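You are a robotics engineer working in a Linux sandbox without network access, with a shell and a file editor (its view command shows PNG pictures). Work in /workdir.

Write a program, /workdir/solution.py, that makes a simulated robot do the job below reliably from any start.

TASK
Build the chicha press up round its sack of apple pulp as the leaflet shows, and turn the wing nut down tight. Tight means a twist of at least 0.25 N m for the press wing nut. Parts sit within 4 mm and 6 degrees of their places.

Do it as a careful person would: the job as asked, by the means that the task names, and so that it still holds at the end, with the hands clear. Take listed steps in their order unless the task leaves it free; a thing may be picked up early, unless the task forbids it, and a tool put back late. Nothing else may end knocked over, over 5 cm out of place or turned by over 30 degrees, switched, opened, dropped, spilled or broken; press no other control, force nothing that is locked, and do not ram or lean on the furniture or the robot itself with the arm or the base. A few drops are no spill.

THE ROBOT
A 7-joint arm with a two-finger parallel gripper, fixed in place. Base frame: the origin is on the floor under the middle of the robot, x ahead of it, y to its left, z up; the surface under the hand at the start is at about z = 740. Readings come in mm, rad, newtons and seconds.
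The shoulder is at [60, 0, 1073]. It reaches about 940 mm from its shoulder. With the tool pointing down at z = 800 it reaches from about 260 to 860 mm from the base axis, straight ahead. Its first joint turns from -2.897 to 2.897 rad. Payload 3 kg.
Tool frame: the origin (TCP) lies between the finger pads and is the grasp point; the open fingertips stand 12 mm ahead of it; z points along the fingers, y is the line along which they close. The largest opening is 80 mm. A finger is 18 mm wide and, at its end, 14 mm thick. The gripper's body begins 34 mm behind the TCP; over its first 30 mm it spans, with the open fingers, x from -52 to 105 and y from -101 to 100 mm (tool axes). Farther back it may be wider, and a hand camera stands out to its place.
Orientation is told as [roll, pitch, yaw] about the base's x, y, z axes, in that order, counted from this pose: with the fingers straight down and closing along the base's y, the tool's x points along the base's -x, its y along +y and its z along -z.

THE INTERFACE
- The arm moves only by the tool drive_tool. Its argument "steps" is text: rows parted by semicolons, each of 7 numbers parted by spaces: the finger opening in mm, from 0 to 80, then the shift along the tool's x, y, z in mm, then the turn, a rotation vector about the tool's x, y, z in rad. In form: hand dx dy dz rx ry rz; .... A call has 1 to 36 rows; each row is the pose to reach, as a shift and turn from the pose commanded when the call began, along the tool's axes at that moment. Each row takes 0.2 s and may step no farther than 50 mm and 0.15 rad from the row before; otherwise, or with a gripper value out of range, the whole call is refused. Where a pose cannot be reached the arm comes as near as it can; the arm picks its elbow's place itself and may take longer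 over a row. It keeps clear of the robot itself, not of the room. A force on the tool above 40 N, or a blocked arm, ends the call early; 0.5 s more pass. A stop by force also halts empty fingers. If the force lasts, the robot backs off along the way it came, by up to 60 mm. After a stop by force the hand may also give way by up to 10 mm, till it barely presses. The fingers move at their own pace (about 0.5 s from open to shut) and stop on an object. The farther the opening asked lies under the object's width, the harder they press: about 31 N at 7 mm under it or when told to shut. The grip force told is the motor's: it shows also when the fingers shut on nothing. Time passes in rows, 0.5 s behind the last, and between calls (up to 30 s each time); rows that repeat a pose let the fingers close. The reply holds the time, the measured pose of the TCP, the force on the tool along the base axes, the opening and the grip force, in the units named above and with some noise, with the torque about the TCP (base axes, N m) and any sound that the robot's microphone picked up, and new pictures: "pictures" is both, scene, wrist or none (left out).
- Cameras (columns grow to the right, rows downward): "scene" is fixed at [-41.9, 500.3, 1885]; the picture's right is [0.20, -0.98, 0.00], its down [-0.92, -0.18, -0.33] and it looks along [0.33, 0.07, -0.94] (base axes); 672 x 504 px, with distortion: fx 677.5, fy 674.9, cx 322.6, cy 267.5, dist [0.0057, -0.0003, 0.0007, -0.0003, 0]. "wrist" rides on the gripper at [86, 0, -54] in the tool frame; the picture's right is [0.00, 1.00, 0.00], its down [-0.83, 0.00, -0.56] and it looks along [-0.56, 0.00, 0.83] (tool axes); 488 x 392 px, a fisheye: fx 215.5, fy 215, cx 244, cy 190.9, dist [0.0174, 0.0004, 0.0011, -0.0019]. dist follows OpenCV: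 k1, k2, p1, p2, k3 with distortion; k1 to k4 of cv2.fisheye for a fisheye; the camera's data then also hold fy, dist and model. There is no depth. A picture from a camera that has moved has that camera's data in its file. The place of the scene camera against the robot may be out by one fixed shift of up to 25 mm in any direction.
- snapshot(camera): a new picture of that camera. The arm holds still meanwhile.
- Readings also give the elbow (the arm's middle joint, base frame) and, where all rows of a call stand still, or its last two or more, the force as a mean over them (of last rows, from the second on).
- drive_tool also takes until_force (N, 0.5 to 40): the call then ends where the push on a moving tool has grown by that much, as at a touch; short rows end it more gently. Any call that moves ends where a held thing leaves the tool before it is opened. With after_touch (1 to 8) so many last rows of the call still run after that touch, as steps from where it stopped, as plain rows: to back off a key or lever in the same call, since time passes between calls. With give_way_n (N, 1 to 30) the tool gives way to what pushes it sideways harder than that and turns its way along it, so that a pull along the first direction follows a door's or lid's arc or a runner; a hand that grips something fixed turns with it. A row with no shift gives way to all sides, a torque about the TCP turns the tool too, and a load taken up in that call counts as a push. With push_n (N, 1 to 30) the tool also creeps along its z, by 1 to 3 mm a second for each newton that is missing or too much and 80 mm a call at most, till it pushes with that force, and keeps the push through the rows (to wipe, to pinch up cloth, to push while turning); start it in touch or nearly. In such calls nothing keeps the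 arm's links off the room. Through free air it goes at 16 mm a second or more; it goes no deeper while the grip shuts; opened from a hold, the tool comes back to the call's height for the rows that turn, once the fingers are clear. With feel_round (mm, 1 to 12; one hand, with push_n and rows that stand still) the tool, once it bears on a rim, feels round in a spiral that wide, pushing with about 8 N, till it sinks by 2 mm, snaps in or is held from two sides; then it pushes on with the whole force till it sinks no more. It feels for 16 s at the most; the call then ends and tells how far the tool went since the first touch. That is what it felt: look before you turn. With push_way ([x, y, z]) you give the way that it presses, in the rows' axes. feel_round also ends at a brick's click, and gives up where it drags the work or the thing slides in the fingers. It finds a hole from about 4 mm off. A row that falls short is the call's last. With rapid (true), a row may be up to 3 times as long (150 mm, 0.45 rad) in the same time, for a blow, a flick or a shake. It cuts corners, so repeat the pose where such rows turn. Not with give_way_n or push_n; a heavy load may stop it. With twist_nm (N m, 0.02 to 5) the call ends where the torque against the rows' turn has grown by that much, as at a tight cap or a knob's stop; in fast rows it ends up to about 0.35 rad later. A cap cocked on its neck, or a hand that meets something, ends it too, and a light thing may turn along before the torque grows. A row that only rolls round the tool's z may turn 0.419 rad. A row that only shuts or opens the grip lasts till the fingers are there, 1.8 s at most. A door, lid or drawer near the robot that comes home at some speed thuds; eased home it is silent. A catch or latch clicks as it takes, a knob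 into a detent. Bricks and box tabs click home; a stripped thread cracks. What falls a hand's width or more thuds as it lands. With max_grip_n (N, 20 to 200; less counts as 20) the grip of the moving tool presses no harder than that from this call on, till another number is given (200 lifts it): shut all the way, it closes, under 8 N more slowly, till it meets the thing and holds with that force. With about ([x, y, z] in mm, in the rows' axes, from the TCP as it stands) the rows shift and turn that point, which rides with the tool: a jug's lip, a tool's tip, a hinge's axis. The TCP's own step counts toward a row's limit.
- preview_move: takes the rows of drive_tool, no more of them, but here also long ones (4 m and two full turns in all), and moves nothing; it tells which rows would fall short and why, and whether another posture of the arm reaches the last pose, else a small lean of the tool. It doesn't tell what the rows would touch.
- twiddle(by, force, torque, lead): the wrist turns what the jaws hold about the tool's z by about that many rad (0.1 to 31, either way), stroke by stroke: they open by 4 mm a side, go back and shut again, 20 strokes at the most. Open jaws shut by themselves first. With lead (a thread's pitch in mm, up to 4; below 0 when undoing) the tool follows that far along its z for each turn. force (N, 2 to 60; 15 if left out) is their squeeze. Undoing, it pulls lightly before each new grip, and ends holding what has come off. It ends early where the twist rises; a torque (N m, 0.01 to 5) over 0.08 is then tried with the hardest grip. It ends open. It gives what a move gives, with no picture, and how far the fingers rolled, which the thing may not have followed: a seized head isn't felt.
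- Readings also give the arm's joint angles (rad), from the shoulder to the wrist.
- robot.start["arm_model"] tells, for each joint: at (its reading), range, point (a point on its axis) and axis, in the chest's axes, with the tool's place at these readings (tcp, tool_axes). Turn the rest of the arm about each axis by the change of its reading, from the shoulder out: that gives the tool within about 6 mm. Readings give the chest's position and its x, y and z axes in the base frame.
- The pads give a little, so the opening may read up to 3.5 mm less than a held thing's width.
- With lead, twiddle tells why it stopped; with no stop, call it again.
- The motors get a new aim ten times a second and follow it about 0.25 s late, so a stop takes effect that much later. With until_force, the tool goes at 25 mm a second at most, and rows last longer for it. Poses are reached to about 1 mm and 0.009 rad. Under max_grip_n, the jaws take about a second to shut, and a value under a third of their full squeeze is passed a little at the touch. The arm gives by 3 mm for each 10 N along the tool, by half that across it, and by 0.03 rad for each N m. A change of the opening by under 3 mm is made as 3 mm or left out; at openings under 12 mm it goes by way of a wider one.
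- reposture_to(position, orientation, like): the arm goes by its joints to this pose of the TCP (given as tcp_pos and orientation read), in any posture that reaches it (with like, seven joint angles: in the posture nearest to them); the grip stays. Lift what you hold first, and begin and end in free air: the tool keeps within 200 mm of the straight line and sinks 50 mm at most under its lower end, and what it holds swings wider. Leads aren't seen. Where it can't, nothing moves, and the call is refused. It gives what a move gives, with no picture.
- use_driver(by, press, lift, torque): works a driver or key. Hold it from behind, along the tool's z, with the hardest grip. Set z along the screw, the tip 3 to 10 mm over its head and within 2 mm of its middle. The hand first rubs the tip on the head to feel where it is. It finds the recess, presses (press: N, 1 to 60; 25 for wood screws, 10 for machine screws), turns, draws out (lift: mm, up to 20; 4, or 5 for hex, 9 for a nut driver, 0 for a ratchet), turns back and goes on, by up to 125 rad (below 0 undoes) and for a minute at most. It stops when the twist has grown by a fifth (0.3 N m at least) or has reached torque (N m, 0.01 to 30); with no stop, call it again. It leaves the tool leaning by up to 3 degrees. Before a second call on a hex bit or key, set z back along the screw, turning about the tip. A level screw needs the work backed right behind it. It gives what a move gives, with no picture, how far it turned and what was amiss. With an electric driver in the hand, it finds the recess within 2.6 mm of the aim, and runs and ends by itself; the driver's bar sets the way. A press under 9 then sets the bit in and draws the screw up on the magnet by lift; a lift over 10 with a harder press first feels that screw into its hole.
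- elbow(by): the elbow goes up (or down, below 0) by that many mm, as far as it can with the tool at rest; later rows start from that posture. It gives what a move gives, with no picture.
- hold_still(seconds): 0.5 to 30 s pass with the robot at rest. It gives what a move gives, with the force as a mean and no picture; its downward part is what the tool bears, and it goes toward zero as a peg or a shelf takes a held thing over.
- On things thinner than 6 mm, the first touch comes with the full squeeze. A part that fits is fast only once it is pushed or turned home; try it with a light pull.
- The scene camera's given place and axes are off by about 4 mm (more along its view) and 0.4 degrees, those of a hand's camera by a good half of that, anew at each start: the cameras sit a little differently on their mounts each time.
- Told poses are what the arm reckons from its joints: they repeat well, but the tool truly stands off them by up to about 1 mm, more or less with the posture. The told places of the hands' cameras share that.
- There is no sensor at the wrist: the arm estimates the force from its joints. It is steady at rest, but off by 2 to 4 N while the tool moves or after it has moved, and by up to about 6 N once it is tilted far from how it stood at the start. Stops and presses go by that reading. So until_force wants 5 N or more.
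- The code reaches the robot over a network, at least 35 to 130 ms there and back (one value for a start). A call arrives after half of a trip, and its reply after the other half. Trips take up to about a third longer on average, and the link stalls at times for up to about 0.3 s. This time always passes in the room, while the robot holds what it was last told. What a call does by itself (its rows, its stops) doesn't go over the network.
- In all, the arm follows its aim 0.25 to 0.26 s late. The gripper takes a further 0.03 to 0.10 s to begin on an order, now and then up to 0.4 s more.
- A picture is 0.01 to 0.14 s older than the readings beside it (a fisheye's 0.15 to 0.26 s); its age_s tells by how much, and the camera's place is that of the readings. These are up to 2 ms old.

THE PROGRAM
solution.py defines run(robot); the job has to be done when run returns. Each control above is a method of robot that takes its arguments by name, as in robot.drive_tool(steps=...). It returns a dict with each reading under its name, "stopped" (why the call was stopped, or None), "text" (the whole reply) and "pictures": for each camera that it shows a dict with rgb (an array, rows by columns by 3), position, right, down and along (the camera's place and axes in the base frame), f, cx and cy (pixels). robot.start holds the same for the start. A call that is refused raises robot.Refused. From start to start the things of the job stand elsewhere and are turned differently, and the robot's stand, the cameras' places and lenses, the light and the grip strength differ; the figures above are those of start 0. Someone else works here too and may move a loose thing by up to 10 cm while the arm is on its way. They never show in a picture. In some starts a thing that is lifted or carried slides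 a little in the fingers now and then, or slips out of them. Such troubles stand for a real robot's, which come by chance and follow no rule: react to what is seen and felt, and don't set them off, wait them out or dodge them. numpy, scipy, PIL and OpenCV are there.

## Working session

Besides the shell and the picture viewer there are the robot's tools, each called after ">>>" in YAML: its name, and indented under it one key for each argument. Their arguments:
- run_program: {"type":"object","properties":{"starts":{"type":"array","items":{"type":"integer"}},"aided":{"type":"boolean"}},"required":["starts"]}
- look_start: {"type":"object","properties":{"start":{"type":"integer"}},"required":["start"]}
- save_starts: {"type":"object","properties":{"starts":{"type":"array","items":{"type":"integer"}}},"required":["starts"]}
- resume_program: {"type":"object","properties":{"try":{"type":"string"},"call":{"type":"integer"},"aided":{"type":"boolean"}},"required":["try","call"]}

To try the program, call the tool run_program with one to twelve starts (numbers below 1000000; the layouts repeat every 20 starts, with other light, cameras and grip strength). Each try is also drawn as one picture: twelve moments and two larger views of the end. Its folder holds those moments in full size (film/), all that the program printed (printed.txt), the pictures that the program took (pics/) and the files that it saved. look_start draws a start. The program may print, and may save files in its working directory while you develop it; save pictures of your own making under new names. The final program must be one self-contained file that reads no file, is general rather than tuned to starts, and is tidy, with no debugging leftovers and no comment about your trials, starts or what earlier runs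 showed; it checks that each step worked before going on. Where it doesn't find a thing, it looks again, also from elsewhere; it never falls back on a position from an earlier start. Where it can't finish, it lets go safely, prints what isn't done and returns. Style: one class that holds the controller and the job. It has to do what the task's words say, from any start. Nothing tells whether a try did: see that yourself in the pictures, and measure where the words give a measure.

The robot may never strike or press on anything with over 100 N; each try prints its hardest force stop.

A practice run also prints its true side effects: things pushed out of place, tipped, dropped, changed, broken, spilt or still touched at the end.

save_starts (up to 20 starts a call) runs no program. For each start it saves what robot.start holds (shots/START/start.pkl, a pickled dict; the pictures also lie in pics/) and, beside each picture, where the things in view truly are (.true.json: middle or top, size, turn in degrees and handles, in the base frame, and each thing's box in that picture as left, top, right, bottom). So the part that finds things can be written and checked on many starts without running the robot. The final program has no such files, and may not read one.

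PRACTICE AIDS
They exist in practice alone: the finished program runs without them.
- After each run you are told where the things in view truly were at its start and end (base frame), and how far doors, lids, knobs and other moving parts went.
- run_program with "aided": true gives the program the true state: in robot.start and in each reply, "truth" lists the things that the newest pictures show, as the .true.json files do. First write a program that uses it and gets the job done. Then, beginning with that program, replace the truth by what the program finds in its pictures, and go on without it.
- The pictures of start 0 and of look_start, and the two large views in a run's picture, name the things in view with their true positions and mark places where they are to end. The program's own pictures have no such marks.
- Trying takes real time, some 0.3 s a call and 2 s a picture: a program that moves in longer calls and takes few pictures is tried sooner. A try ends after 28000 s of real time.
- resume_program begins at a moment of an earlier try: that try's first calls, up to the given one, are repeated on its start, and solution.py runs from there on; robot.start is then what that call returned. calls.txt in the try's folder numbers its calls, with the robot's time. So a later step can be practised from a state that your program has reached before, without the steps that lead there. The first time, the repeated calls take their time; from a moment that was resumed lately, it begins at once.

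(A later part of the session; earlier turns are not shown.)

```bash
cd /workdir; cat src/00_head.py
```

```text
"""Builds the chicha press: staves, hoop, half plates, blocks, washer and wing nut.

Parts are found by fitting their shapes to the edges in the hand camera's pictures.
Every grasp and path is checked against those shapes before the arm takes it.
Units are mm, rad and N; a pose is a pair (rotation matrix, position).
"""
import contextlib
import dataclasses
import functools
import itertools
from types import SimpleNamespace as Record

import cv2
import numpy as np
from scipy.spatial import cKDTree
from scipy.spatial.transform import Rotation

X, Y, Z = np.eye(3)
DOWN = np.diag([-1.0, 1.0, -1.0])       # the tool's axes at orientation zero
TABLE = 740.0
TIP = 12.3                              # fingertips ahead of the TCP
UPPER_ARM, FOREARM, WRIST_OFFSET, HAND_LENGTH = 326.6, 392.8, 88.0, 207.0
UPPER_ARM_KINK, FOREARM_KINK = 0.255, 0.212
NEUTRAL, WOOD, BROWN, RED = range(4)    # colour classes

# The press, from the table up; its x axis points along the spout.
POCKET_RADIUS, POCKET_FLOOR, POCKET_MOUTH = 63.5, 50.0, 71.0
SACK_TOP, SPINDLE_TOP = 126.0, 230.0
STAVE_LENGTH = 115.0
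HOOP_SEAT, NOTCH_FLOOR, WASHER_TOP, THREAD_START = 149.0, 149.0, 206.0, 219.5
TWIST = 0.8                             # N m on the nut: what is asked, and a margin for the reading's error

STOCK = dict(leaflet=1, rack=2, stave=10, block=2, plate=2, nut=1, hoop=1, washer=1)
FAR = 5000
LOOKOUT = 310.0                         # a height above the table that clears all things
WORK_AREA = (250, 600)                  # how far the table reaches in front of the press, and beside it
AWKWARD = 14                            # the cost from which a part is better set down and taken anew
SURE = 0.4                              # the rating from which a thing counts as seen
# How far a pose may be off: shifts along x, y, z, then turns about them.
FLAT = np.array([10, 10, 0, 0, 0, 0.2])
FREE = np.array([4, 4, 4, 0.08, 0.08, 0.08])
IN_HAND = np.array([1.5, 0.3, 1.5, 0.02, 0.04, 0.02])


class Trouble(Exception):
    """A step did not go as it should."""


@dataclasses.dataclass(eq=False)
class Place:
    """Somewhere to put a part."""
    kind: str
    poses: list                         # any of these will do
    way: list                           # the way in, as (offset outward, rise)
    leeway: float                       # the height from which the part finds its seat alone
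    outward: tuple = (1.0, 0.0, 0.0)
    drops: tuple = (0,)                 # heights at which the fingers may let go
    spreads: tuple = (5,)               # how far they may open there
    limit: float = AWKWARD              # the highest cost of a plan that leads here
    tilted: bool = False
    tries: int = 0


def turn(vector):
    return Rotation.from_rotvec(vector).as_matrix()


def turn_vector(matrix):
    return Rotation.from_matrix(matrix).as_rotvec()


def unit(v):
    return v / (np.linalg.norm(v, axis=-1, keepdims=True) + 1e-9)


def heading(v):
    return np.arctan2(v[1], v[0])


def wrap(angle, low=-np.pi):
    return (angle - low) % (2 * np.pi) + low


def compose(a, b):
    return a[0] @ b[0], a[0] @ b[1] + a[1]


def inverse(a):
    return a[0].T, -a[0].T @ a[1]


def shifted(pose, by):
    return pose[0], pose[1] + by


def camera_pose(picture):
    left, _, right = np.linalg.svd(np.array([picture['right'], picture['down'], picture['along']], float).T)
    return left @ right, np.array(picture['position'], float)


def solid(low, high, radius=np.inf, bore=0.0, axes=np.eye(3), at=(0, 0, 0)):
    """A box, cut down to a cylinder or tube about its own z axis where radii are given."""
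    return Record(low=np.array(low, float), high=np.array(high, float), radius=radius, bore=bore,
                  axes=axes, at=np.array(at, float))


def tube(radius, bottom, top, bore=0.0, **placing):
    return solid((-radius - 1, -radius - 1, bottom), (radius + 1, radius + 1, top), radius, bore, **placing)


def gap_to(s, points):
    """Distance of points from a solid, negative inside it."""
    p = (points - s.at) @ s.axes
    d = np.maximum(s.low - p, p - s.high)
    if np.isfinite(s.radius):
        r = np.hypot(p[..., 0], p[..., 1])
        ring = np.maximum(r - s.radius, s.bore - r if s.bore else -np.inf)
        d = np.stack([np.maximum(ring, d[..., :2].max(-1)), d[..., 2]], -1)
    return np.linalg.norm(np.maximum(d, 0), axis=-1) + np.minimum(d.max(-1), 0)


def ray_to(s, origin, rays):
    """How far rays go till they meet a solid; infinite where they miss it."""
    o, d = (origin - s.at) @ s.axes, rays @ s.axes + 1e-9
    a, b = (s.low - o) / d, (s.high - o) / d
    enter, leave = np.minimum(a, b).max(-1), np.maximum(a, b).min(-1)
    if np.isfinite(s.radius):
        flat = (d[..., :2] ** 2).sum(-1)
        nearest = -(d[..., :2] @ o[:2]) / flat
        miss = o[:2] @ o[:2] - nearest ** 2 * flat
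        half = np.sqrt(np.maximum(s.radius ** 2 - miss, 0) / flat)
        enter, leave = np.maximum(enter, nearest - half), np.minimum(leave, nearest + half)
        half = np.sqrt(np.maximum(s.bore ** 2 - miss, 0) / flat)
        enter = np.where(abs(enter - nearest) < half, nearest + half, enter)
    return np.where((enter < leave) & (enter > 0), enter, np.inf)


def between(a, b, step):
    """The middles of equal pieces of a line, each about a step long."""
    a, b = np.asarray(a, float), np.asarray(b, float)
    n = max(1, int(round(np.linalg.norm(b - a) / step)))
    return a + np.multiply.outer((np.arange(n) + 0.5) / n, b - a)


def line(a, b, face, other, step, smooth=0.0):
    """Edge samples, each as point, tangent, the normals of both faces, and a flag for rounds."""
    tangent = unit(np.subtract(b, a, dtype=float))
    return [np.r_[p, tangent, face, other, smooth] for p in between(a, b, step)]


def turned_rows(rows, axes):
    """Samples whose leading columns are vectors, with those vectors turned."""
    width = rows.shape[1] // 3 * 3
    return np.hstack([(rows[:, :width].reshape(-1, 3) @ axes.T).reshape(-1, width), rows[:, width:]])


def outline(s, step):
    """Edge samples and surface samples (point, normal) of one solid, in its part's frame."""
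    edges, skin, ends = [], [], ((s.low, -1), (s.high, 1))
    for i, j, k in ((0, 1, 2), (1, 2, 0), (2, 0, 1)):
        u, v, w = np.eye(3)[[i, j, k]]
        for (first, a), (second, b) in itertools.product(ends, ends):
            corner = first[j] * v + second[k] * w
            edges += line(corner + s.low[i] * u, corner + s.high[i] * u, a * v, b * w, step)
        for (end, a), p, q in itertools.product(ends, between(s.low[j] * v, s.high[j] * v, 7),
                                                between(s.low[k] * w, s.high[k] * w, 7)):
            skin.append(np.r_[end[i] * u + p + q, a * u])
    for radius, side in ((s.radius, 1), (s.bore, -1)):
        if not 0 < radius < np.inf:
            continue
        count = max(12, int(2 * np.pi * radius / step))
        left, right = turn(np.pi / count * Z), turn(-np.pi / count * Z)
        for out in turn(np.outer(np.arange(count) * 2 * np.pi / count, Z)) @ X:
            for end, a in ends:
                edges.append(np.r_[radius * out + end[2] * Z, np.cross(Z, out), side * out, a * Z, 0])
            foot, top = radius * out + s.low[2] * Z, radius * out + s.high[2] * Z
            skin += [np.r_[p, side * out] for p in between(foot, top, 7)]
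            if side > 0 and s.high[2] - s.low[2] > radius:
                edges += line(foot, top, left @ out, right @ out, step, 1.0)
    edges, skin = turned_rows(np.array(edges), s.axes), turned_rows(np.array(skin), s.axes)
    edges[:, :3] += s.at
    skin[:, :3] += s.at
    return edges[abs(gap_to(s, edges[:, :3])) < 0.05], skin[abs(gap_to(s, skin[:, :3])) < 0.05]


def shape(solids, colour, step, period=np.pi, rests=(np.eye(3),), lines=(), unseen=(), mirror=None):
    """A kind of thing: its solids, its visible edges and surface, and the ways it lies on a table.

    Turned over about the height of its mirror, a thing looks much the same.
    """
    def outside(points):
        return np.min([gap_to(s, points) for s in solids], 0) > 0.1
    edges, skin = (np.vstack(rows) for rows in zip(*(outline(s, step) for s in solids)))
    points, tangents = edges[:, :3], edges[:, 3:6]
    first, second = edges[:, 6:9], edges[:, 9:12]
    edges = edges[outside(points + 0.5 * first - 0.2 * second) & outside(points + 0.5 * second - 0.2 * first)
                  | (edges[:, 12] > 0) & outside(points + 0.3 * (first + second))]
    skin = skin[outside(skin[:, :3] + 0.5 * skin[:, 3:])]
    cloud = np.vstack([edges[edges[:, 12] == 0, :3], skin[:, :3]] + [outline(s, 8)[1][:, :3] for s in unseen])
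    edges = np.vstack([edges, *lines])
    shuffle = np.random.default_rng(0).permutation
    extent = np.ptp(cloud, axis=0)
    return Record(solids=list(solids), bulk=[*solids, *unseen], edges=shuffle(edges), skin=shuffle(skin), cloud=cloud,
                  middle=cloud.min(0) + extent / 2, span=extent.max() / 2, long_axis=extent.argmax(), mirror=mirror,
                  colour=colour, period=period or 1e-3, rests=rests, size=np.linalg.norm(cloud, axis=1).max())


def press_shape():
    rim = POCKET_MOUTH
    pocket = (line((76.4, -22, rim), (76.4, 22, rim), X, Z, 9) + line((71.2, -16, rim), (71.2, 16, rim), -X, Z, 8)
              + line((76.4, -22, POCKET_FLOOR), (76.4, 22, POCKET_FLOOR), X, X, 11)
              + line((60, 17.8, rim), (70, 17.8, rim), -Y, Z, 5) + line((60, -17.8, rim), (70, -17.8, rim), Y, Z, 5))
    lines = [turned_rows(np.array(pocket), turn(k * np.pi / 5 * Z)) for k in range(10)]
    feet = [solid((90, -15, 0), (124, 15, 6), axes=turn(a * Z)) for a in np.radians([60, 180, 300])]
    solids = [tube(105.5, 44.5, 66, bore=101.4), tube(101.5, 44.5, POCKET_FLOOR), tube(51.2, 70, SACK_TOP + 0.7),
              tube(7.6, SACK_TOP, SPINDLE_TOP), solid((104, -12, 44), (135, 12, 52)), *feet]
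    unseen = [tube(54.5, 70, SACK_TOP - 6), tube(78, POCKET_FLOOR, rim - 1, bore=73), tube(98, 0, 44)]
    return shape(solids, RED, 9, 2 * np.pi, lines=lines, unseen=unseen)


def shapes():
    """All kinds of things. An origin lies in the part's foot, or in its middle where it has no top side."""
    along_x, on_x, on_y = turn(np.pi / 2 * Y), turn(np.pi / 2 * X), turn(np.pi / 2 * Y)
    wings = dict(axes=along_x, at=(0, 0, 17))
    plate = [solid((-56, 0.5, 0), (-8.8, 56, 12), 55.5), solid((8.8, 0.5, 0), (56, 56, 12), 55.5),
             solid((-8.8, 9, 0), (8.8, 56, 12), 55.5), solid((-40, 22, 12), (40, 36.4, 23)),
             solid((-9, 22, 23), (9, 36.4, 31)), solid((-40, 22, 23), (-33, 36.4, 31)), solid((33, 22, 23), (40, 36.4, 31))]
    rack = [solid((-130, -29, 0), (130, 29, 8))] + [
        solid((max(x - 20.5, -130), -29, 8), (min(x + 20.5, 130), 29, 24)) for x in range(-135, 136, 54)]
    return dict(
        press=press_shape(),
        leaflet=shape([solid((-1, -210, 0), (0, 210, 297), axes=turn(-np.pi / 6 * Y), at=(0, 0, 6))], None, 14, 2 * np.pi,
                      unseen=[solid((-150, -210, 0), (-5, 210, 4))]),
        rack=shape(rack, WOOD, 14),
        stave=shape([solid((-16, -5.5, -57.5), (16, 5.5, 57.5))], WOOD, 6, rests=(np.eye(3), on_x, on_y)),
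        block=shape([solid((-11, -42, -22.5), (11, 42, 22.5))], BROWN, 6, rests=(np.eye(3), on_y, on_x)),
        plate=shape(plate, WOOD, 5, 2 * np.pi, mirror=6),
        hoop=shape([tube(77.5, 16, 19, bore=59.5), tube(77.5, 0, 16, bore=73)], NEUTRAL, 7, None, mirror=9.5),
        washer=shape([tube(28, -6, 6, bore=9.5)], NEUTRAL, 4, None),
        nut=shape([tube(18, 0, 28, bore=8.3), tube(6.5, -48, -17, **wings), tube(6.5, 17, 48, **wings),
                   tube(8.5, -61, -48, **wings), tube(8.5, 48, 61, **wings)], RED, 4, mirror=15))


def pinches(centre, closing, up, width, half, leans, anchors, backs, flips=(1,), cost=0.0):
    """Grasps across two parallel faces, as tool poses in the part's frame, with the cost of a small hold."""
    across, found = np.cross(closing, up), []
    pad = np.array(list(itertools.product(np.linspace(-8, 8, 17), (0,), np.linspace(-5, 11, 17))))
    for lean, (sideways, high), back, flip in itertools.product(np.radians(leans), anchors, backs, flips):
        along = -np.cos(lean) * up - np.sin(lean) * across
        axes = np.array([np.cross(flip * closing, along), flip * closing, along]).T
        point = sideways * across + high * up - back * along
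        touched = pad @ axes.T + point
        area = ((abs(touched @ across) <= half[0]) & (abs(touched @ up) <= half[1])).sum()
        if area >= 48:
            found.append(Record(pose=(axes, point + centre), width=width, cost=cost + max(0, (150 - area) / 45) ** 2))
    return found


def both_ways(*degrees):
    return (0, *degrees, *(-d for d in degrees))


def grasps():
    """For each kind of part, its grasps and the turns that leave it looking the same.

    Awkward grasps serve only to free a part or to turn it over.
    """
    box = np.array([np.eye(3), *turn(np.pi * np.eye(3))])
    round_ = turn(np.outer(np.arange(24) * np.pi / 12, Z))
    wide, slight, steep = both_ways(15, 30, 45, 60, 75, 90), both_ways(10, 20, 30, 45), both_ways(20, 35, 48, 60)
    centred, awkward = [(0, 0)], functools.partial(pinches, flips=(1, -1), cost=AWKWARD)
    along_stave = [(0, 51.5), (0, 38), (0, 20)]
    stave = (pinches(0, X, Z, 32, (5.5, 57.5), (*wide, 8, -8, 22, -22), along_stave, (0, 7, 9.5, 12, 14.5, 16))
             + pinches(0, Y, Z, 11, (16, 57.5), wide, along_stave, (0, 8, 16), cost=2))
    block = (pinches(0, X, Z, 22, (42, 22.5), wide, [(y, 14) for y in both_ways(15, 30, 36)], (0, 5, 11))
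             + pinches(0, Z, X, 45, (42, 11), wide, [(y, 0) for y in both_ways(20, 34)], (5, 12)))
    plate = (pinches(29 * Y + 27 * Z, X, Z, 18, (7, 4), (*slight, 4, -4), centred, (8.3, 8.9, 10, 11.2, 12.2), (1, -1))
             + pinches(29.2 * Y + 18 * Z, Y, Z, 14, (40, 5), slight, [(x, 0) for x in both_ways(25)], (8, 11), (1, -1))
             + awkward(46 * Y + 6 * Z, Z, Y, 12, (20, 9), steep, centred, (5, 11)))
    for side in (1, -1):
        plate += awkward((32 * side, 11, 6), Z, -Y, 12, (22, 10.5), wide, [(-9 * side, 0), (14 * side, 0)], (4, 12))
        for up in (Z, -Z):
            plate += awkward((18 * side, 27.7, 6), Y, up, 54, (9, 6), steep, centred, (2, 9))
    hoop = (pinches(68.5 * X + 9.5 * Z, X, Z, 18, (9, 9.5), both_ways(15, 30, 40, 45, 50, 55), centred, (4, 6, 8, 10), (1, -1))
            + awkward(75 * X + 8 * Z, X, -Z, 5, (9, 8), steep, centred, (6, 10))
            + awkward(70 * X + 9.5 * Z, Z, X, 19, (12, 7.5), steep, centred, (0, 7)))
    washer = (pinches(0, X, Z, 56, (9, 6), both_ways(10, 20), centred, (8.2, 9.5, 11))
              + pinches(0, X, Z, 56, (9, 6), both_ways(30, 45, 55)[1:], [(0, 2), (0, 3.5), (0, 5)], (9,), cost=2)
              + pinches(0, X, Z, 56, (9, 6), (70, 90), centred, (4, 10), cost=AWKWARD)
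              + pinches(19 * X, Z, X, 12, (12, 9), (0,), centred, (0, 8), cost=AWKWARD))
    nut = pinches(14 * Z, Y, Z, 36, (9, 14), (0,), centred, (2, 7))
    for skew, up in itertools.product(turn(np.outer(np.radians(both_ways(20, 35)), Z)), (Z, -Z)):
        nut += pinches(14 * Z, skew @ Y, up, 36, (9, 14), slight, centred, (6, 14), cost=AWKWARD)
    for roll in turn(np.outer(np.arange(12) * np.pi / 6, X)):
        nut += awkward(36 * X + 17 * Z, roll @ Y, roll @ Z, 13, (11, 6), steep, centred, (5,))
    return dict(stave=(stave, box), block=(block, box), plate=(plate, box[:1]), hoop=(hoop, round_),
                washer=(washer, np.concatenate([round_, round_ @ box[1]])), nut=(nut, box[::3]))


def corners(solids):
    return np.array([corner for s in solids for corner in itertools.product(*zip(s.low, s.high))])


@functools.lru_cache
def hand_solids(opening):
    """The gripper with its camera and flange, in the tool's frame; the fingers come first."""
    solids = []
    for top, end, width, thickness in ((-4, TIP, 9, 14.5), (-18, -4, 10, 21), (-34, -18, 10.5, 27)):
        solids += [solid((-width, opening / 2, top), (width, opening / 2 + thickness, end)),
                   solid((-width, -opening / 2 - thickness, top), (width, -opening / 2, end))]
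    return solids + [solid((-18, -101, -72), (18, 101, -34)), solid((-24, -104, -105), (24, 104, -72)),
                     solid((-52, -16, -100), (-18, 16, -45)), solid((18, -5, -125), (45, 5, -85)),
                     solid((45, -5, -110), (70, 5, -72)), solid((68, -12, -92), (112, 12, -49)),
                     tube(47, -265, -100), solid((0, -90, -160), (60, 0, -103))]


class PressBuilder:
    """The arm's controller, its eyes, and the job."""
```

```bash
cd /workdir; cat src/10_arm.py src/20_vision.py
```

```text
    def __init__(self, robot):
        self.robot = robot
        self.shapes, self.grasps = shapes(), grasps()
        self.things, self.seen_on_table, self.places, self.mishaps = [], [], [], []
        self.held = self.press = None
        self.mount, self.white = np.zeros(6), np.zeros(2)
        self.random = np.random.default_rng(0)
        self.note(robot.start)
        self.asked = min(self.opening, 80.0)
        self.lens = compose(inverse(self.tool), camera_pose(robot.start['pictures']['wrist']))
        self.shoulder = np.add(robot.start['chest position'], robot.start['arm_model']['point'][0])
        self.roll_range = robot.start['arm_model']['range'][6]

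    # ------------------------------------------------------------------ moving

    def note(self, reply):
        """Takes in a reply's readings and tells whether the call was stopped."""
        self.set_tool((Rotation.from_euler('xyz', reply['orientation']).as_matrix() @ DOWN, np.array(reply['tcp_pos'], float)))
        self.opening, self.joints, self.reply = reply['grip_width'], np.array(reply['joint angles']), reply
        return bool(reply['stopped'])

    def set_tool(self, pose):
        self.tool = pose
        if self.held:
            self.held.part.pose = compose(pose, self.held.pose)

    def send(self, rows, **limits):
        steps = ';'.join(' '.join(f'{v:.4f}' for v in (self.asked, *row)) for row in rows)
        return self.note(self.robot.drive_tool(steps=steps, **limits))

    def drive(self, poses, pace=45.0, **limits):
        """Takes the tool through poses at a pace in mm per row; tells whether it was stopped."""
        path, last = [], self.tool
        for pose in poses:
            shift, spin = pose[1] - last[1], turn_vector(pose[0] @ last[0].T)
            count = max(1, int(np.ceil(max(np.linalg.norm(shift) / pace, np.linalg.norm(spin) / 0.125))))
            path += [(turn(spin * k / count) @ last[0], last[1] + shift * k / count) for k in range(1, count + 1)]
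            last = pose
        while path:
            local = [compose(inverse(self.tool), pose) for pose in path[:36]]
            rows = list(itertools.takewhile(lambda row: np.linalg.norm(row[3:]) < 1.8,
                                            (np.r_[shift, turn_vector(axes)] for axes, shift in local)))
            if np.linalg.norm(rows[0][:3]) > 50 or np.linalg.norm(rows[0][3:]) > 0.15:
                raise Trouble('the arm does not follow its path')
            if self.send(rows, **limits):
                return True
            path = path[len(rows):]
        return False

    def settle(self, pose, tolerance=0.6):
        """Corrects the tool's pose till the foot of the held part, or the TCP, is where it should be."""
        point = np.zeros(3)
        if self.held:
            cloud = self.held.part.shape.cloud @ self.held.pose[0].T + self.held.pose[1]
            heights = cloud @ pose[0][2]
            point = cloud[heights < heights.min() + 3].mean(0)
        for _ in range(2):
            error = (self.tool[0] - pose[0]) @ point + self.tool[1] - pose[1]
            if np.linalg.norm(error * (1, 1, 0.5)) < tolerance:
                break
            self.drive([pose, pose], 10)

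    def set_opening(self, width):
        self.asked = float(np.clip(width, 0, 80))
        self.send([np.zeros(6)] * 2)

    def look(self):
        """A new view from the hand camera."""
        picture = self.robot.snapshot(camera='wrist')['pictures']['wrist']
        self.set_tool(compose(camera_pose(picture), inverse(self.lens)))
        return self.make_view(picture, self.tool)

    def posture(self, axes, points):
        """How the arm stands, with its elbow well up, for one tool pose or many, and how much that strains it."""
        def dot(a, b):
            return (a * b).sum(-1)

        def mix(a, b, angle):
            return np.cos(angle)[..., None] * a + np.sin(angle)[..., None] * b

        along = axes[..., None, :, 2]
        foot = points[..., None, :] - HAND_LENGTH * along - self.shoulder
        level = unit(np.cross(Z, foot))
        ahead = unit(np.cross(along, level))
        link = mix(ahead, np.cross(along, ahead), np.linspace(-1.5, 1.5, 21))
        side, wrist = np.cross(link, along), foot - WRIST_OFFSET * link
        reach, straight, level = np.linalg.norm(wrist, axis=-1), unit(wrist), unit(np.cross(Z, wrist))
        up = np.cross(straight, level)
        dip = np.arccos(np.clip((reach ** 2 + FOREARM ** 2 - UPPER_ARM ** 2) / (2 * reach * FOREARM), -1, 1))
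        sine = dot(straight, side) / np.tan(dip + FOREARM_KINK) / np.hypot(dot(up, side), dot(level, side))
        swivel = np.arcsin(np.clip(sine, -1, 1)) - np.arctan2(dot(up, side), dot(level, side))
        up = mix(up, level, swivel)
        fore, hinge = mix(straight, -up, dip + FOREARM_KINK), np.cross(up, straight)
        bend = np.arctan2(dot(fore, link), dot(fore, along))
        twist = np.arctan2(dot(np.cross(hinge, side), fore), dot(hinge, side))
        middle = np.mean(self.roll_range)
        roll = wrap(np.arctan2(dot(axes[..., None, :, 0], side), -dot(axes[..., None, :, 0], link)), middle - np.pi)
        excess = np.maximum([(reach - 685) / 10, (240 - reach) / 10, (-0.3 - bend) / 0.1, (abs(twist) - 1.0) / 0.3,
                             (abs(swivel) - 0.15) / 0.3, (abs(sine) > 1) * 9.0], 0)
        strain = np.where(excess.max(0) > 2.2, np.inf, (excess ** 2).sum(0))
        elbow = wrist - FOREARM * mix(straight, -up, dip)
        lift = np.arctan2(dot(elbow, np.cross(level, Z)), elbow[..., 2]) - UPPER_ARM_KINK
        joints = [np.arctan2(wrist[..., 1], wrist[..., 0]), lift, 0 * lift, np.arccos(fore[..., 2]) - lift, twist, bend, roll]
        strain_at_roll = np.maximum((abs(roll - middle) - np.ptp(self.roll_range) / 2 + 0.3) / 0.25, 0) ** 2
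        table = np.concatenate([np.stack([strain + strain_at_roll, reach, *joints], -1), wrist + self.shoulder, side, fore], -1)
        best = ((excess[2:] ** 2).sum(0) + swivel ** 2 + 0.05 * twist ** 2).argmin(-1)
        table = np.take_along_axis(table, best[..., None, None], -2)[..., 0, :]
        wrist, side, fore = np.split(table[..., 9:], 3, -1)
        balls = np.stack([wrist, wrist + 75 * side, wrist + 65 * side - 90 * fore, wrist - 130 * fore, wrist - 230 * fore], -2)
        return Record(strain=table[..., 0], reach=table[..., 1], joints=table[..., 2:9], balls=balls)

    def to_polar(self, pose, roll=None):
        """A tool pose as azimuth, radius and height round the shoulder, lean (two numbers) and spin."""
        offset = pose[1] - self.shoulder
        axes = turn(-heading(offset) * Z) @ pose[0]
        lean = unit(np.cross(-Z, axes[:, 2])) * np.arccos(np.clip(-axes[2, 2], -1, 1))
        roll = self.posture(*pose).joints[6] if roll is None else roll
        spin = wrap(heading(-turn(-lean) @ axes[:, 0]), -roll - np.pi)
        return np.array([heading(offset), np.hypot(*offset[:2]), pose[1][2], lean[0], lean[1], spin])

    def from_polar(self, polar):
        azimuth, radius, height, forward, sideways, spin = polar
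        facing = turn(azimuth * Z)
        return (facing @ turn([forward, sideways, 0]) @ turn(spin * Z) @ DOWN,
                self.shoulder * [1, 1, 0] + facing @ (radius, 0, height))

    def cloud(self, without=()):
        """Points on all the things that stand about."""
        skipped = [*without, self.held and self.held.part]
        return np.vstack([np.full((1, 3), 1e4)] + [t.shape.cloud @ t.pose[0].T + t.pose[1] for t in self.things
                                                   if not any(t is other for other in skipped)])

    def room(self, pose, opening, cloud):
        """The gaps that the fingers, and the rest of the hand and arm, keep from a cloud and from the table."""
        local = (cloud - pose[1]) @ pose[0]
        balls = self.posture(*pose).balls
        tall = cloud[cloud[:, 2] > balls[:, 2].min() - 90]
        arm = np.linalg.norm(tall[:, None] - balls, axis=2).min(initial=balls[:, 2].min() - TABLE) - 68
        solids, gaps = hand_solids(round(opening)), []
        for group in (solids[:6], solids[6:]):
            low, high = np.min([s.low for s in group], 0), np.max([s.high for s in group], 0)
            near = local[((local > low - 25) & (local < high + 25)).all(1)]
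            lowest = min(np.minimum(pose[0][2] * s.low, pose[0][2] * s.high).sum() for s in group)
            gaps.append(min([gap_to(s, near).min(initial=25) for s in group] + [pose[1][2] + lowest - TABLE + 2.5]))
        return gaps[0], min(gaps[1], arm)

    def free_gap(self, pose, cloud):
        """The gap that the hand and what it holds keep from everything else."""
        gap = min(self.room(pose, self.opening, cloud))
        if self.held:
            form, (axes, origin) = self.held.part.shape, compose(pose, self.held.pose)
            gap = min(gap, (form.cloud @ axes[2]).min() + origin[2] - TABLE, self.clearance(form, (axes, origin), cloud))
        return gap

    @staticmethod
    def clearance(form, pose, cloud):
        """The gap between a cloud and a shape in some pose, negative where they overlap."""
        near = (cloud[np.linalg.norm(cloud - pose[1], axis=1) < form.size + 25] - pose[1]) @ pose[0]
        return min(gap_to(s, near).min(initial=25) for s in form.bulk)

    def within_reach(self, polar, least=222, most=708):
        """A polar pose as a plain one, moved in or out till the wrist is so far from the shoulder."""
        for _ in range(3):
            reach = self.posture(*self.from_polar(polar)).reach
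            if least <= reach <= most:
                break
            polar = polar + np.eye(6)[1] * (np.clip(reach, least, most) - reach)
        return self.from_polar(polar)

    @staticmethod
    def sweep(first, last):
        """Polar poses in even steps from one to another."""
        change = last - first
        length = np.linalg.norm(change[:3] * [max(first[1], last[1]), 1, 1])
        count = np.ceil(max(length / 40, (abs(change[0] + change[5]) + np.linalg.norm(change[3:5])) / 0.115, 1))
        return np.linspace(first, last, int(count) + 1)

    def route(self, goal):
        """A path to a pose that goes up, across and down with room to spare. A held part is turned first and kept low."""
        first, last = self.to_polar(self.tool, self.joints[6]), self.to_polar(goal)
        cloud, ends = self.cloud(), np.array([first, last])
        ends[:, 2] = ends[:, 2].min() if self.held else ends[:, 2].max()
        across = self.sweep(*ends)
        if self.held:
            early = 1 - len(self.sweep(*(ends * [1, 1, 1, 1, 1, 0]))) / len(across)
            turned = np.r_[ends[0, :5], ends[0, 5] + max(early, 0) * (ends[1, 5] - ends[0, 5])]
            across = np.vstack([self.sweep(ends[0], turned)[:-1], self.sweep(turned, ends[1])])
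        spare = 20 if len(across) > 3 else min(20, self.free_gap(self.tool, cloud) - 1, self.free_gap(goal, cloud) - 1)
        for polar in across[1:-1]:
            while polar[2] < TABLE + 450 and self.free_gap(self.within_reach(polar), cloud) <= spare:
                polar[2] += 25
        across[[0, -1], 2] = first[2], last[2]
        steps = np.arange(len(across))
        slope = 45 * bool(self.held) * np.maximum(abs(steps - steps[:, None]) - 1, 0)
        across[:, 2] = (across[:, 2] - slope).max(1)
        path = [*self.sweep(first, across[0])[1:], *across[1:], *self.sweep(across[-1], last)[:-1]]
        return [self.within_reach(polar) for polar in path] + [goal, goal]

    def travel(self, goal, opening=None):
        """Goes through free air to a pose."""
        self.asked = self.asked if opening is None else opening
        stopped = self.drive(self.route(goal))
        if stopped or np.linalg.norm(self.tool[1] - goal[1]) > 8 or np.linalg.norm(turn_vector(self.tool[0] @ goal[0].T)) > 0.08:
            raise Trouble(f'the arm did not get to its goal ({self.reply["stopped"]})')

    # ------------------------------------------------------------------ pictures

    def make_view(self, picture, tool=None):
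        """A picture made ready for fitting: colour classes and the directions of its edges."""
        rgb = np.asarray(picture['rgb'], np.uint8)
        view = Record(told=camera_pose(picture), rgb=rgb, tool=tool,
                      focal=np.array([picture['f'], picture.get('fy', picture['f'])]), opening=self.opening,
                      centre=np.array([picture['cx'], picture['cy']]), dist=np.array(picture.get('dist', [0] * 5)),
                      fisheye=picture.get('model') == 'fisheye')
        soft = np.log(cv2.GaussianBlur(rgb.astype(np.float32), (0, 0), 0.7) + 12)
        dx, dy = (cv2.Sobel(soft, cv2.CV_32F, *d, scale=0.125) for d in ((1, 0), (0, 1)))
        tensor = cv2.GaussianBlur(np.dstack([(dx * dx - dy * dy).sum(2), 2 * (dx * dy).sum(2),
                                             (dx * dx + dy * dy).sum(2)]), (0, 0), 0.8)
        view.depth = np.broadcast_to(np.uint16(FAR), rgb.shape[:2])
        view.flow = (127 * tensor[..., :2] / (tensor[..., 2:] + 0.035 ** 2)).astype(np.int8)
        self.update_view(view)
        return view

    def update_view(self, view):
        """Applies the camera's calibration and white balance, and masks the hand."""
        view.axes, view.position = view.told[0].T, view.told[1]
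        if view.tool is not None:
            view.position = view.position + self.mount[:3] @ view.axes
            view.axes = turn(self.mount[3:]).T @ view.axes
        tint = self.tints(view) - self.white
        chroma = tint.sum(2)
        hue = tint[..., 1] / np.maximum(chroma, 1e-3)
        view.colours = (np.select([hue > 0.5, hue > 0.2], [WOOD, BROWN], RED) * (chroma > 0.27)).astype(np.uint8)
        view.blind = np.zeros(chroma.shape, np.uint8)
        if view.tool is not None:
            rows, columns = np.indices(chroma.shape)
            view.blind[np.hypot(columns - view.centre[0], rows - view.centre[1]) > 236] = 1
            for s in hand_solids(view.opening)[:6]:
                corners = np.array(list(itertools.product(*zip(s.low - 0.5, s.high + 0.5))))
                pixels = self.project(view, corners @ view.tool[0].T + view.tool[1])
                cv2.fillConvexPoly(view.blind, cv2.convexHull(np.rint(pixels).astype(np.int32)), 1)
            body = np.c_[np.full(15, 19.0), np.linspace(-101, 101, 15), np.full(15, -32.0)]
            rim = np.vstack([self.project(view, body @ view.tool[0].T + view.tool[1]), [[600, 500], [-100, 500]]])
            cv2.fillPoly(view.blind, [np.rint(rim).astype(np.int32)], 1)
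        view.blind[:2] = view.blind[-2:] = view.blind[:, :2] = view.blind[:, -2:] = 1

    @staticmethod
    def tints(view):
        """Log ratios of red to green and of green to blue."""
        return -np.diff(np.log(cv2.GaussianBlur(view.rgb.astype(np.float32), (0, 0), 0.8) + 4), axis=2)

    @staticmethod
    def project(view, points):
        q = (points - view.position) @ view.axes.T
        k = view.dist
        if view.fisheye:
            r = np.hypot(q[..., 0], q[..., 1]) + 1e-9
            angle = np.arctan2(r, q[..., 2])
            square = np.minimum(angle * angle, 2.5)
            scale = angle * (1 + square * (k[0] + square * (k[1] + square * (k[2] + square * k[3])))) / r
        else:
            scale = 1 / np.maximum(q[..., 2], 1.0)
            scale = scale * (1 + k[0] * (q[..., 0] ** 2 + q[..., 1] ** 2) * scale ** 2)
        return q[..., :2] * scale[..., None] * view.focal + view.centre

    @staticmethod
    def pixel_index(view, pixels):
        height, width = view.blind.shape
        return (np.clip(pixels[..., 1] + 0.5, 0, height - 1).astype(int),
                np.clip(pixels[..., 0] + 0.5, 0, width - 1).astype(int))

    @staticmethod
    def depths(view, rays, things):
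        """How far rays from the camera go till they meet one of these things."""
        depths = np.full(rays.shape[:-1], np.inf)
        for thing in things:
            axes, origin = thing.pose
            offset = origin - view.position
            near = offset @ offset - (rays @ offset) ** 2 < thing.shape.size ** 2
            if near.any():
                local = rays[near] @ axes
                depths[near] = np.min([depths[near]] + [ray_to(s, -offset @ axes, local) for s in thing.shape.bulk], 0)
        return depths

    def hidden(self, view, points, things):
        rays = points - view.position
        return self.depths(view, unit(rays), things) < np.linalg.norm(rays, axis=-1) - 1.5

    def shade(self, views):
        """Gives each view a depth picture of the things that are known."""
        for view in views:
            height, width = view.blind.shape
            flat = (np.dstack(np.meshgrid(np.arange(0.5, width, 2), np.arange(0.5, height, 2))) - view.centre) / view.focal
            angle = np.linalg.norm(flat, axis=2, keepdims=True)
            angle = angle / (1 + view.dist[0] * angle ** 2)
            rays = np.dstack([unit(flat) * np.sin(angle), np.cos(angle)]) @ view.axes
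            depth = cv2.erode(np.minimum(self.depths(view, rays, self.things), FAR).astype(np.uint16), np.ones((2, 2)))
            view.depth = cv2.resize(depth, (width, height), interpolation=cv2.INTER_NEAREST)

    def nearest_views(self, views, point, count):
        """The views that show a point best."""
        shown = [v for v in views if not v.blind[self.pixel_index(v, self.project(v, point))]]
        return sorted(shown, key=lambda v: np.linalg.norm(v.position - point))[:count]

    def colour_share(self, views, points, colour, fresh=False):
        """For each point, the share of the views in which it has this colour; fresh leaves known things out."""
        votes, weights = np.zeros(points.shape[:-1]), np.zeros(points.shape[:-1])
        for view in views:
            index = self.pixel_index(view, self.project(view, points))
            distance, depth = np.linalg.norm(points - view.position, axis=-1), view.depth[index]
            right = view.colours[index] == colour
            weight = (view.blind[index] == 0) * (distance < depth + 4) * np.clip(2.5 - distance / 260, 0.02, 1)
            if fresh:
                weight *= np.where(right & (depth < FAR), 0.1, 1)
            votes += weight * right
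            weights += weight
        return votes / np.maximum(weights, 0.7 if len(views) > 1 else 0.01)

    # ------------------------------------------------------------------ fitting shapes

    def edge_samples(self, view, edges, axes, origins):
        """Where edges show for one pose or many: points, pixels, unit normals and weights."""
        eye = np.einsum('...ij,...i->...j', axes, view.position - origins)
        first, second = (eye @ n.T > (n * edges[:, :3]).sum(1) for n in (edges[:, 6:9], edges[:, 9:12]))
        weights = np.where(first ^ second, 1.0, 0.5 * (first & (edges[:, 12] == 0)))
        back = np.swapaxes(axes, -1, -2)
        points = edges[:, :3] @ back + origins[..., None, :]
        pixels = self.project(view, points)
        along = self.project(view, points + edges[:, 3:6] @ back) - pixels
        length = np.hypot(along[..., 0], along[..., 1]) + 1e-9
        scale = view.focal[0] / np.linalg.norm(origins - view.position, axis=-1)[..., None]
        weights = weights * np.minimum(length / scale, 1) * (view.blind[self.pixel_index(view, pixels)] == 0)
        return points, pixels, along[..., ::-1] * [-1, 1] / length[..., None], weights

    def edge_match(self, view, pixels, normals):
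        """1 where the picture has an edge across the normal, -1 where it has one along it."""
        flow = view.flow[self.pixel_index(view, pixels)]
        u, v = normals[..., 0], normals[..., 1]
        return (flow[..., 0] * (u * u - v * v) + flow[..., 1] * (2 * u * v)) / 127

    def rate_poses(self, kind, axes, origins, views, samples):
        """How well each of many poses matches the edges in the views."""
        edges = self.shapes[kind].edges
        edges = edges[edges[:, 12] == 0][:samples].astype(np.float32)
        reach = 480 + self.shapes[kind].size
        totals, weights = np.zeros(len(origins)), np.full(len(origins), 0.4 * len(edges))
        for view in views:
            nearness = np.clip((reach - np.linalg.norm(origins - view.position, axis=1)) / 120, 0, 1)
            near = np.flatnonzero(nearness * (view.blind[self.pixel_index(view, self.project(view, origins))] == 0))
            for batch in np.array_split(near, 1 + len(near) * len(edges) // 30000):
                points, pixels, normals, shown = self.edge_samples(view, edges, axes[batch], origins[batch])
                shown *= np.linalg.norm(points - view.position, axis=-1) < view.depth[self.pixel_index(view, pixels)] + 8
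                totals[batch] += nearness[batch] * (shown * self.edge_match(view, pixels, normals)).sum(1)
                weights[batch] += nearness[batch] * shown.sum(1)
        return totals / weights

    def visible_edges(self, view, thing):
        points, pixels, normals, weights = self.edge_samples(view, thing.shape.edges, *thing.pose)
        seen = weights > 0.15
        seen[seen] = ~self.hidden(view, points[seen], [thing] + [t for t in self.things if t is not thing])
        return points[seen], pixels[seen], normals[seen], weights[seen]

    def match(self, thing, views):
        """How well a thing's edges and colour show where it is thought to be, and how much of it is in view."""
        total = weight = coloured = faces = 0.0
        skin = thing.shape.skin[:150]
        points, outward = skin[:, :3] @ thing.pose[0].T + thing.pose[1], skin[:, 3:] @ thing.pose[0].T
        for view in views:
            _, pixels, normals, weights = self.visible_edges(view, thing)
            total += weights @ self.edge_match(view, pixels, normals)
            weight += weights.sum()
            index = self.pixel_index(view, self.project(view, points))
            facing = np.maximum((unit(view.position - points) * outward).sum(1), 0) * (view.blind[index] == 0)
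            facing *= ~self.hidden(view, points, [thing] + [t for t in self.things if t is not thing])
            coloured += facing @ (view.colours[index] == thing.shape.colour)
            faces += facing.sum()
        return Record(edges=total / (weight + 2), colour=coloured / (faces + 1e-6), amount=weight)

    @staticmethod
    def find_edges(view, pixels, normals, reach):
        """The offset, in pixels along each normal, of the likeliest edge, and that edge's strength."""
        steps = np.arange(-reach - 1.5, reach + 1.6, 0.5)
        spots = pixels[:, None] + steps[:, None] * normals[:, None]
        image, side = view.rgb.astype(np.float32), (normals[:, ::-1] * [-1, 1])[:, None]
        profile = sum(cv2.remap(image, (spots + k * side).astype(np.float32), None, cv2.INTER_CUBIC,
                                borderMode=cv2.BORDER_REPLICATE) for k in (-1.2, 0, 1.2)) / 3
        slope = np.linalg.norm(profile[:, 2:] - profile[:, :-2], axis=2)
        before, here, after = slope[:, :-2], slope[:, 1:-1], slope[:, 2:]
        contrast = here / (profile[:, 2:-2].mean(2) + 25) * (here >= before) * (here > after)
        merit = np.sqrt(np.minimum(contrast, 0.5)) * np.exp(-(steps[2:-2] / reach) ** 2)
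        best = np.arange(len(pixels)), merit.argmax(1)
        fine = 0.25 * (before - after)[best] / np.minimum((before - 2 * here + after)[best], -1e-6)
        return steps[2:-2][best[1]] + np.clip(fine, -0.3, 0.3), contrast[best]

    def edge_equations(self, view, thing, reach, pivot):
        """Linear equations for a thing's shift and turn, and for those of the camera on its mount."""
        points, pixels, normals, weights = self.visible_edges(view, thing)
        if not len(points):
            return np.zeros((0, 12)), np.zeros(0), np.zeros(0)
        offsets, contrast = self.find_edges(view, pixels, normals, reach)
        slope = np.stack([((self.project(view, points + 0.1 * e) - pixels) * normals).sum(1) for e in (X, Y, Z)], 1) * 10
        rows = np.hstack([slope, np.cross(points - pivot, slope),
                          -slope @ view.axes.T, -np.cross(points - view.position, slope) @ view.axes.T])
        return rows, offsets, weights * np.clip(contrast / 0.08 - 0.4, 0, 1)

    def fit(self, thing, views, slack=FLAT, reaches=(4, 3, 2, 1.5, 1.5), frame=None):
        """Moves a thing onto its edges in the views; slack is how far it may be off, along and about a frame."""
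        axes, pivot = frame or (np.eye(3), self.middle(thing))
        basis, moved = np.kron(np.eye(2), axes) * slack, np.zeros(6)
        for reach in reaches:
            rows, offsets, weights = map(np.concatenate, zip(*(self.edge_equations(v, thing, reach, pivot) for v in views)))
            rows, step = rows[:, :6] @ basis, np.zeros(6)
            for _ in range(4):
                weighted = rows.T * (weights / (1 + ((offsets - rows @ step) * 3 / reach) ** 2))
                step = np.linalg.solve(weighted @ rows + 0.5 * np.eye(6), weighted @ offsets - 0.5 * moved)
            moved += step
            shift, spin = np.split(basis @ step, 2)
            thing.pose = turn(spin) @ thing.pose[0], turn(spin) @ (thing.pose[1] - pivot) + pivot + shift

    def hunt(self, thing, views, slack, frame=None):
        """Fits a thing that may be far off, starting from many poses about its own, and gives its rating."""
        axes, pivot = frame or (np.eye(3), self.middle(thing))
        first, tries = thing.pose, []
        for k in range(30):
            shift, spin = np.split(np.kron(np.eye(2), axes) @ (self.random.normal(size=6) * slack * np.sqrt(k / 10)), 2)
            thing.pose = compose((turn(spin), pivot + shift), shifted(first, -pivot))
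            self.fit(thing, views, slack, (12, 8, 5, 3, 2, 1.5) if k else (5, 3, 2, 1.5), frame)
            tries.append((self.rating(thing, views) + 0.05 * (k == 0), -k, thing.pose))
        thing.pose = max(tries)[2]
        return self.rating(thing, views)

    def calibrate(self, things, views, reaches):
        """Fits the hand camera's place on its mount, together with things that stand on the table."""
        size = 6 + 3 * len(things)
        prior = np.r_[(0.5 / np.array([2, 2, 4, 0.004, 0.004, 0.004])) ** 2, np.tile([0.01, 0.01, 10], len(things))]
        for reach in reaches:
            equations = []
            for (k, thing), view in itertools.product(enumerate(things), views):
                if np.linalg.norm(view.position - thing.pose[1]) < 450:
                    rows, offsets, weights = self.edge_equations(view, thing, reach, thing.pose[1])
                    wide = np.zeros((len(rows), size))
                    wide[:, :6], wide[:, 6 + 3 * k:9 + 3 * k] = rows[:, 6:], rows[:, [0, 1, 5]]
                    equations.append((wide, offsets, weights))
            rows, offsets, weights = map(np.concatenate, zip(*equations))
            step, pull = np.zeros(size), prior * np.r_[self.mount, np.zeros(size - 6)]
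            for _ in range(5):
                weighted = rows.T * (weights / (1 + ((offsets - rows @ step) * 3 / reach) ** 2))
                step = np.linalg.solve(weighted @ rows + np.diag(prior), weighted @ offsets - pull)
            self.mount = self.mount + step[:6]
            for thing, (dx, dy, spin) in zip(things, step[6:].reshape(-1, 3)):
                thing.pose = turn(spin * Z) @ thing.pose[0], thing.pose[1] + (dx, dy, 0)
            for view in views:
                self.update_view(view)

    def thing(self, kind, pose):
        return Record(kind=kind, shape=self.shapes[kind], pose=pose, place=None, doubtful=True, score=1.0)

    def balance_white(self, views, centre):
        """Takes the table's colour as neutral."""
        points = self.grid(centre, 250, 10) + TABLE * Z
        tints = np.vstack([self.tints(v)[self.pixel_index(v, self.project(v, points))][
            v.blind[self.pixel_index(v, self.project(v, points))] == 0] for v in views])
        self.white = np.median(tints[tints.sum(1) < np.percentile(tints.sum(1), 20) + 0.12], 0)
        for view in views:
            self.update_view(view)

    @staticmethod
    def grid(centre, radius, step):
        """Points at height zero that cover a disc."""
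        ticks = np.arange(-(radius // step), radius // step + 1) * step
        offsets = np.array([(x, y, 0.0) for x in ticks for y in ticks if x * x + y * y <= radius * radius])
        return offsets + np.array([centre[0], centre[1], 0.0])
```

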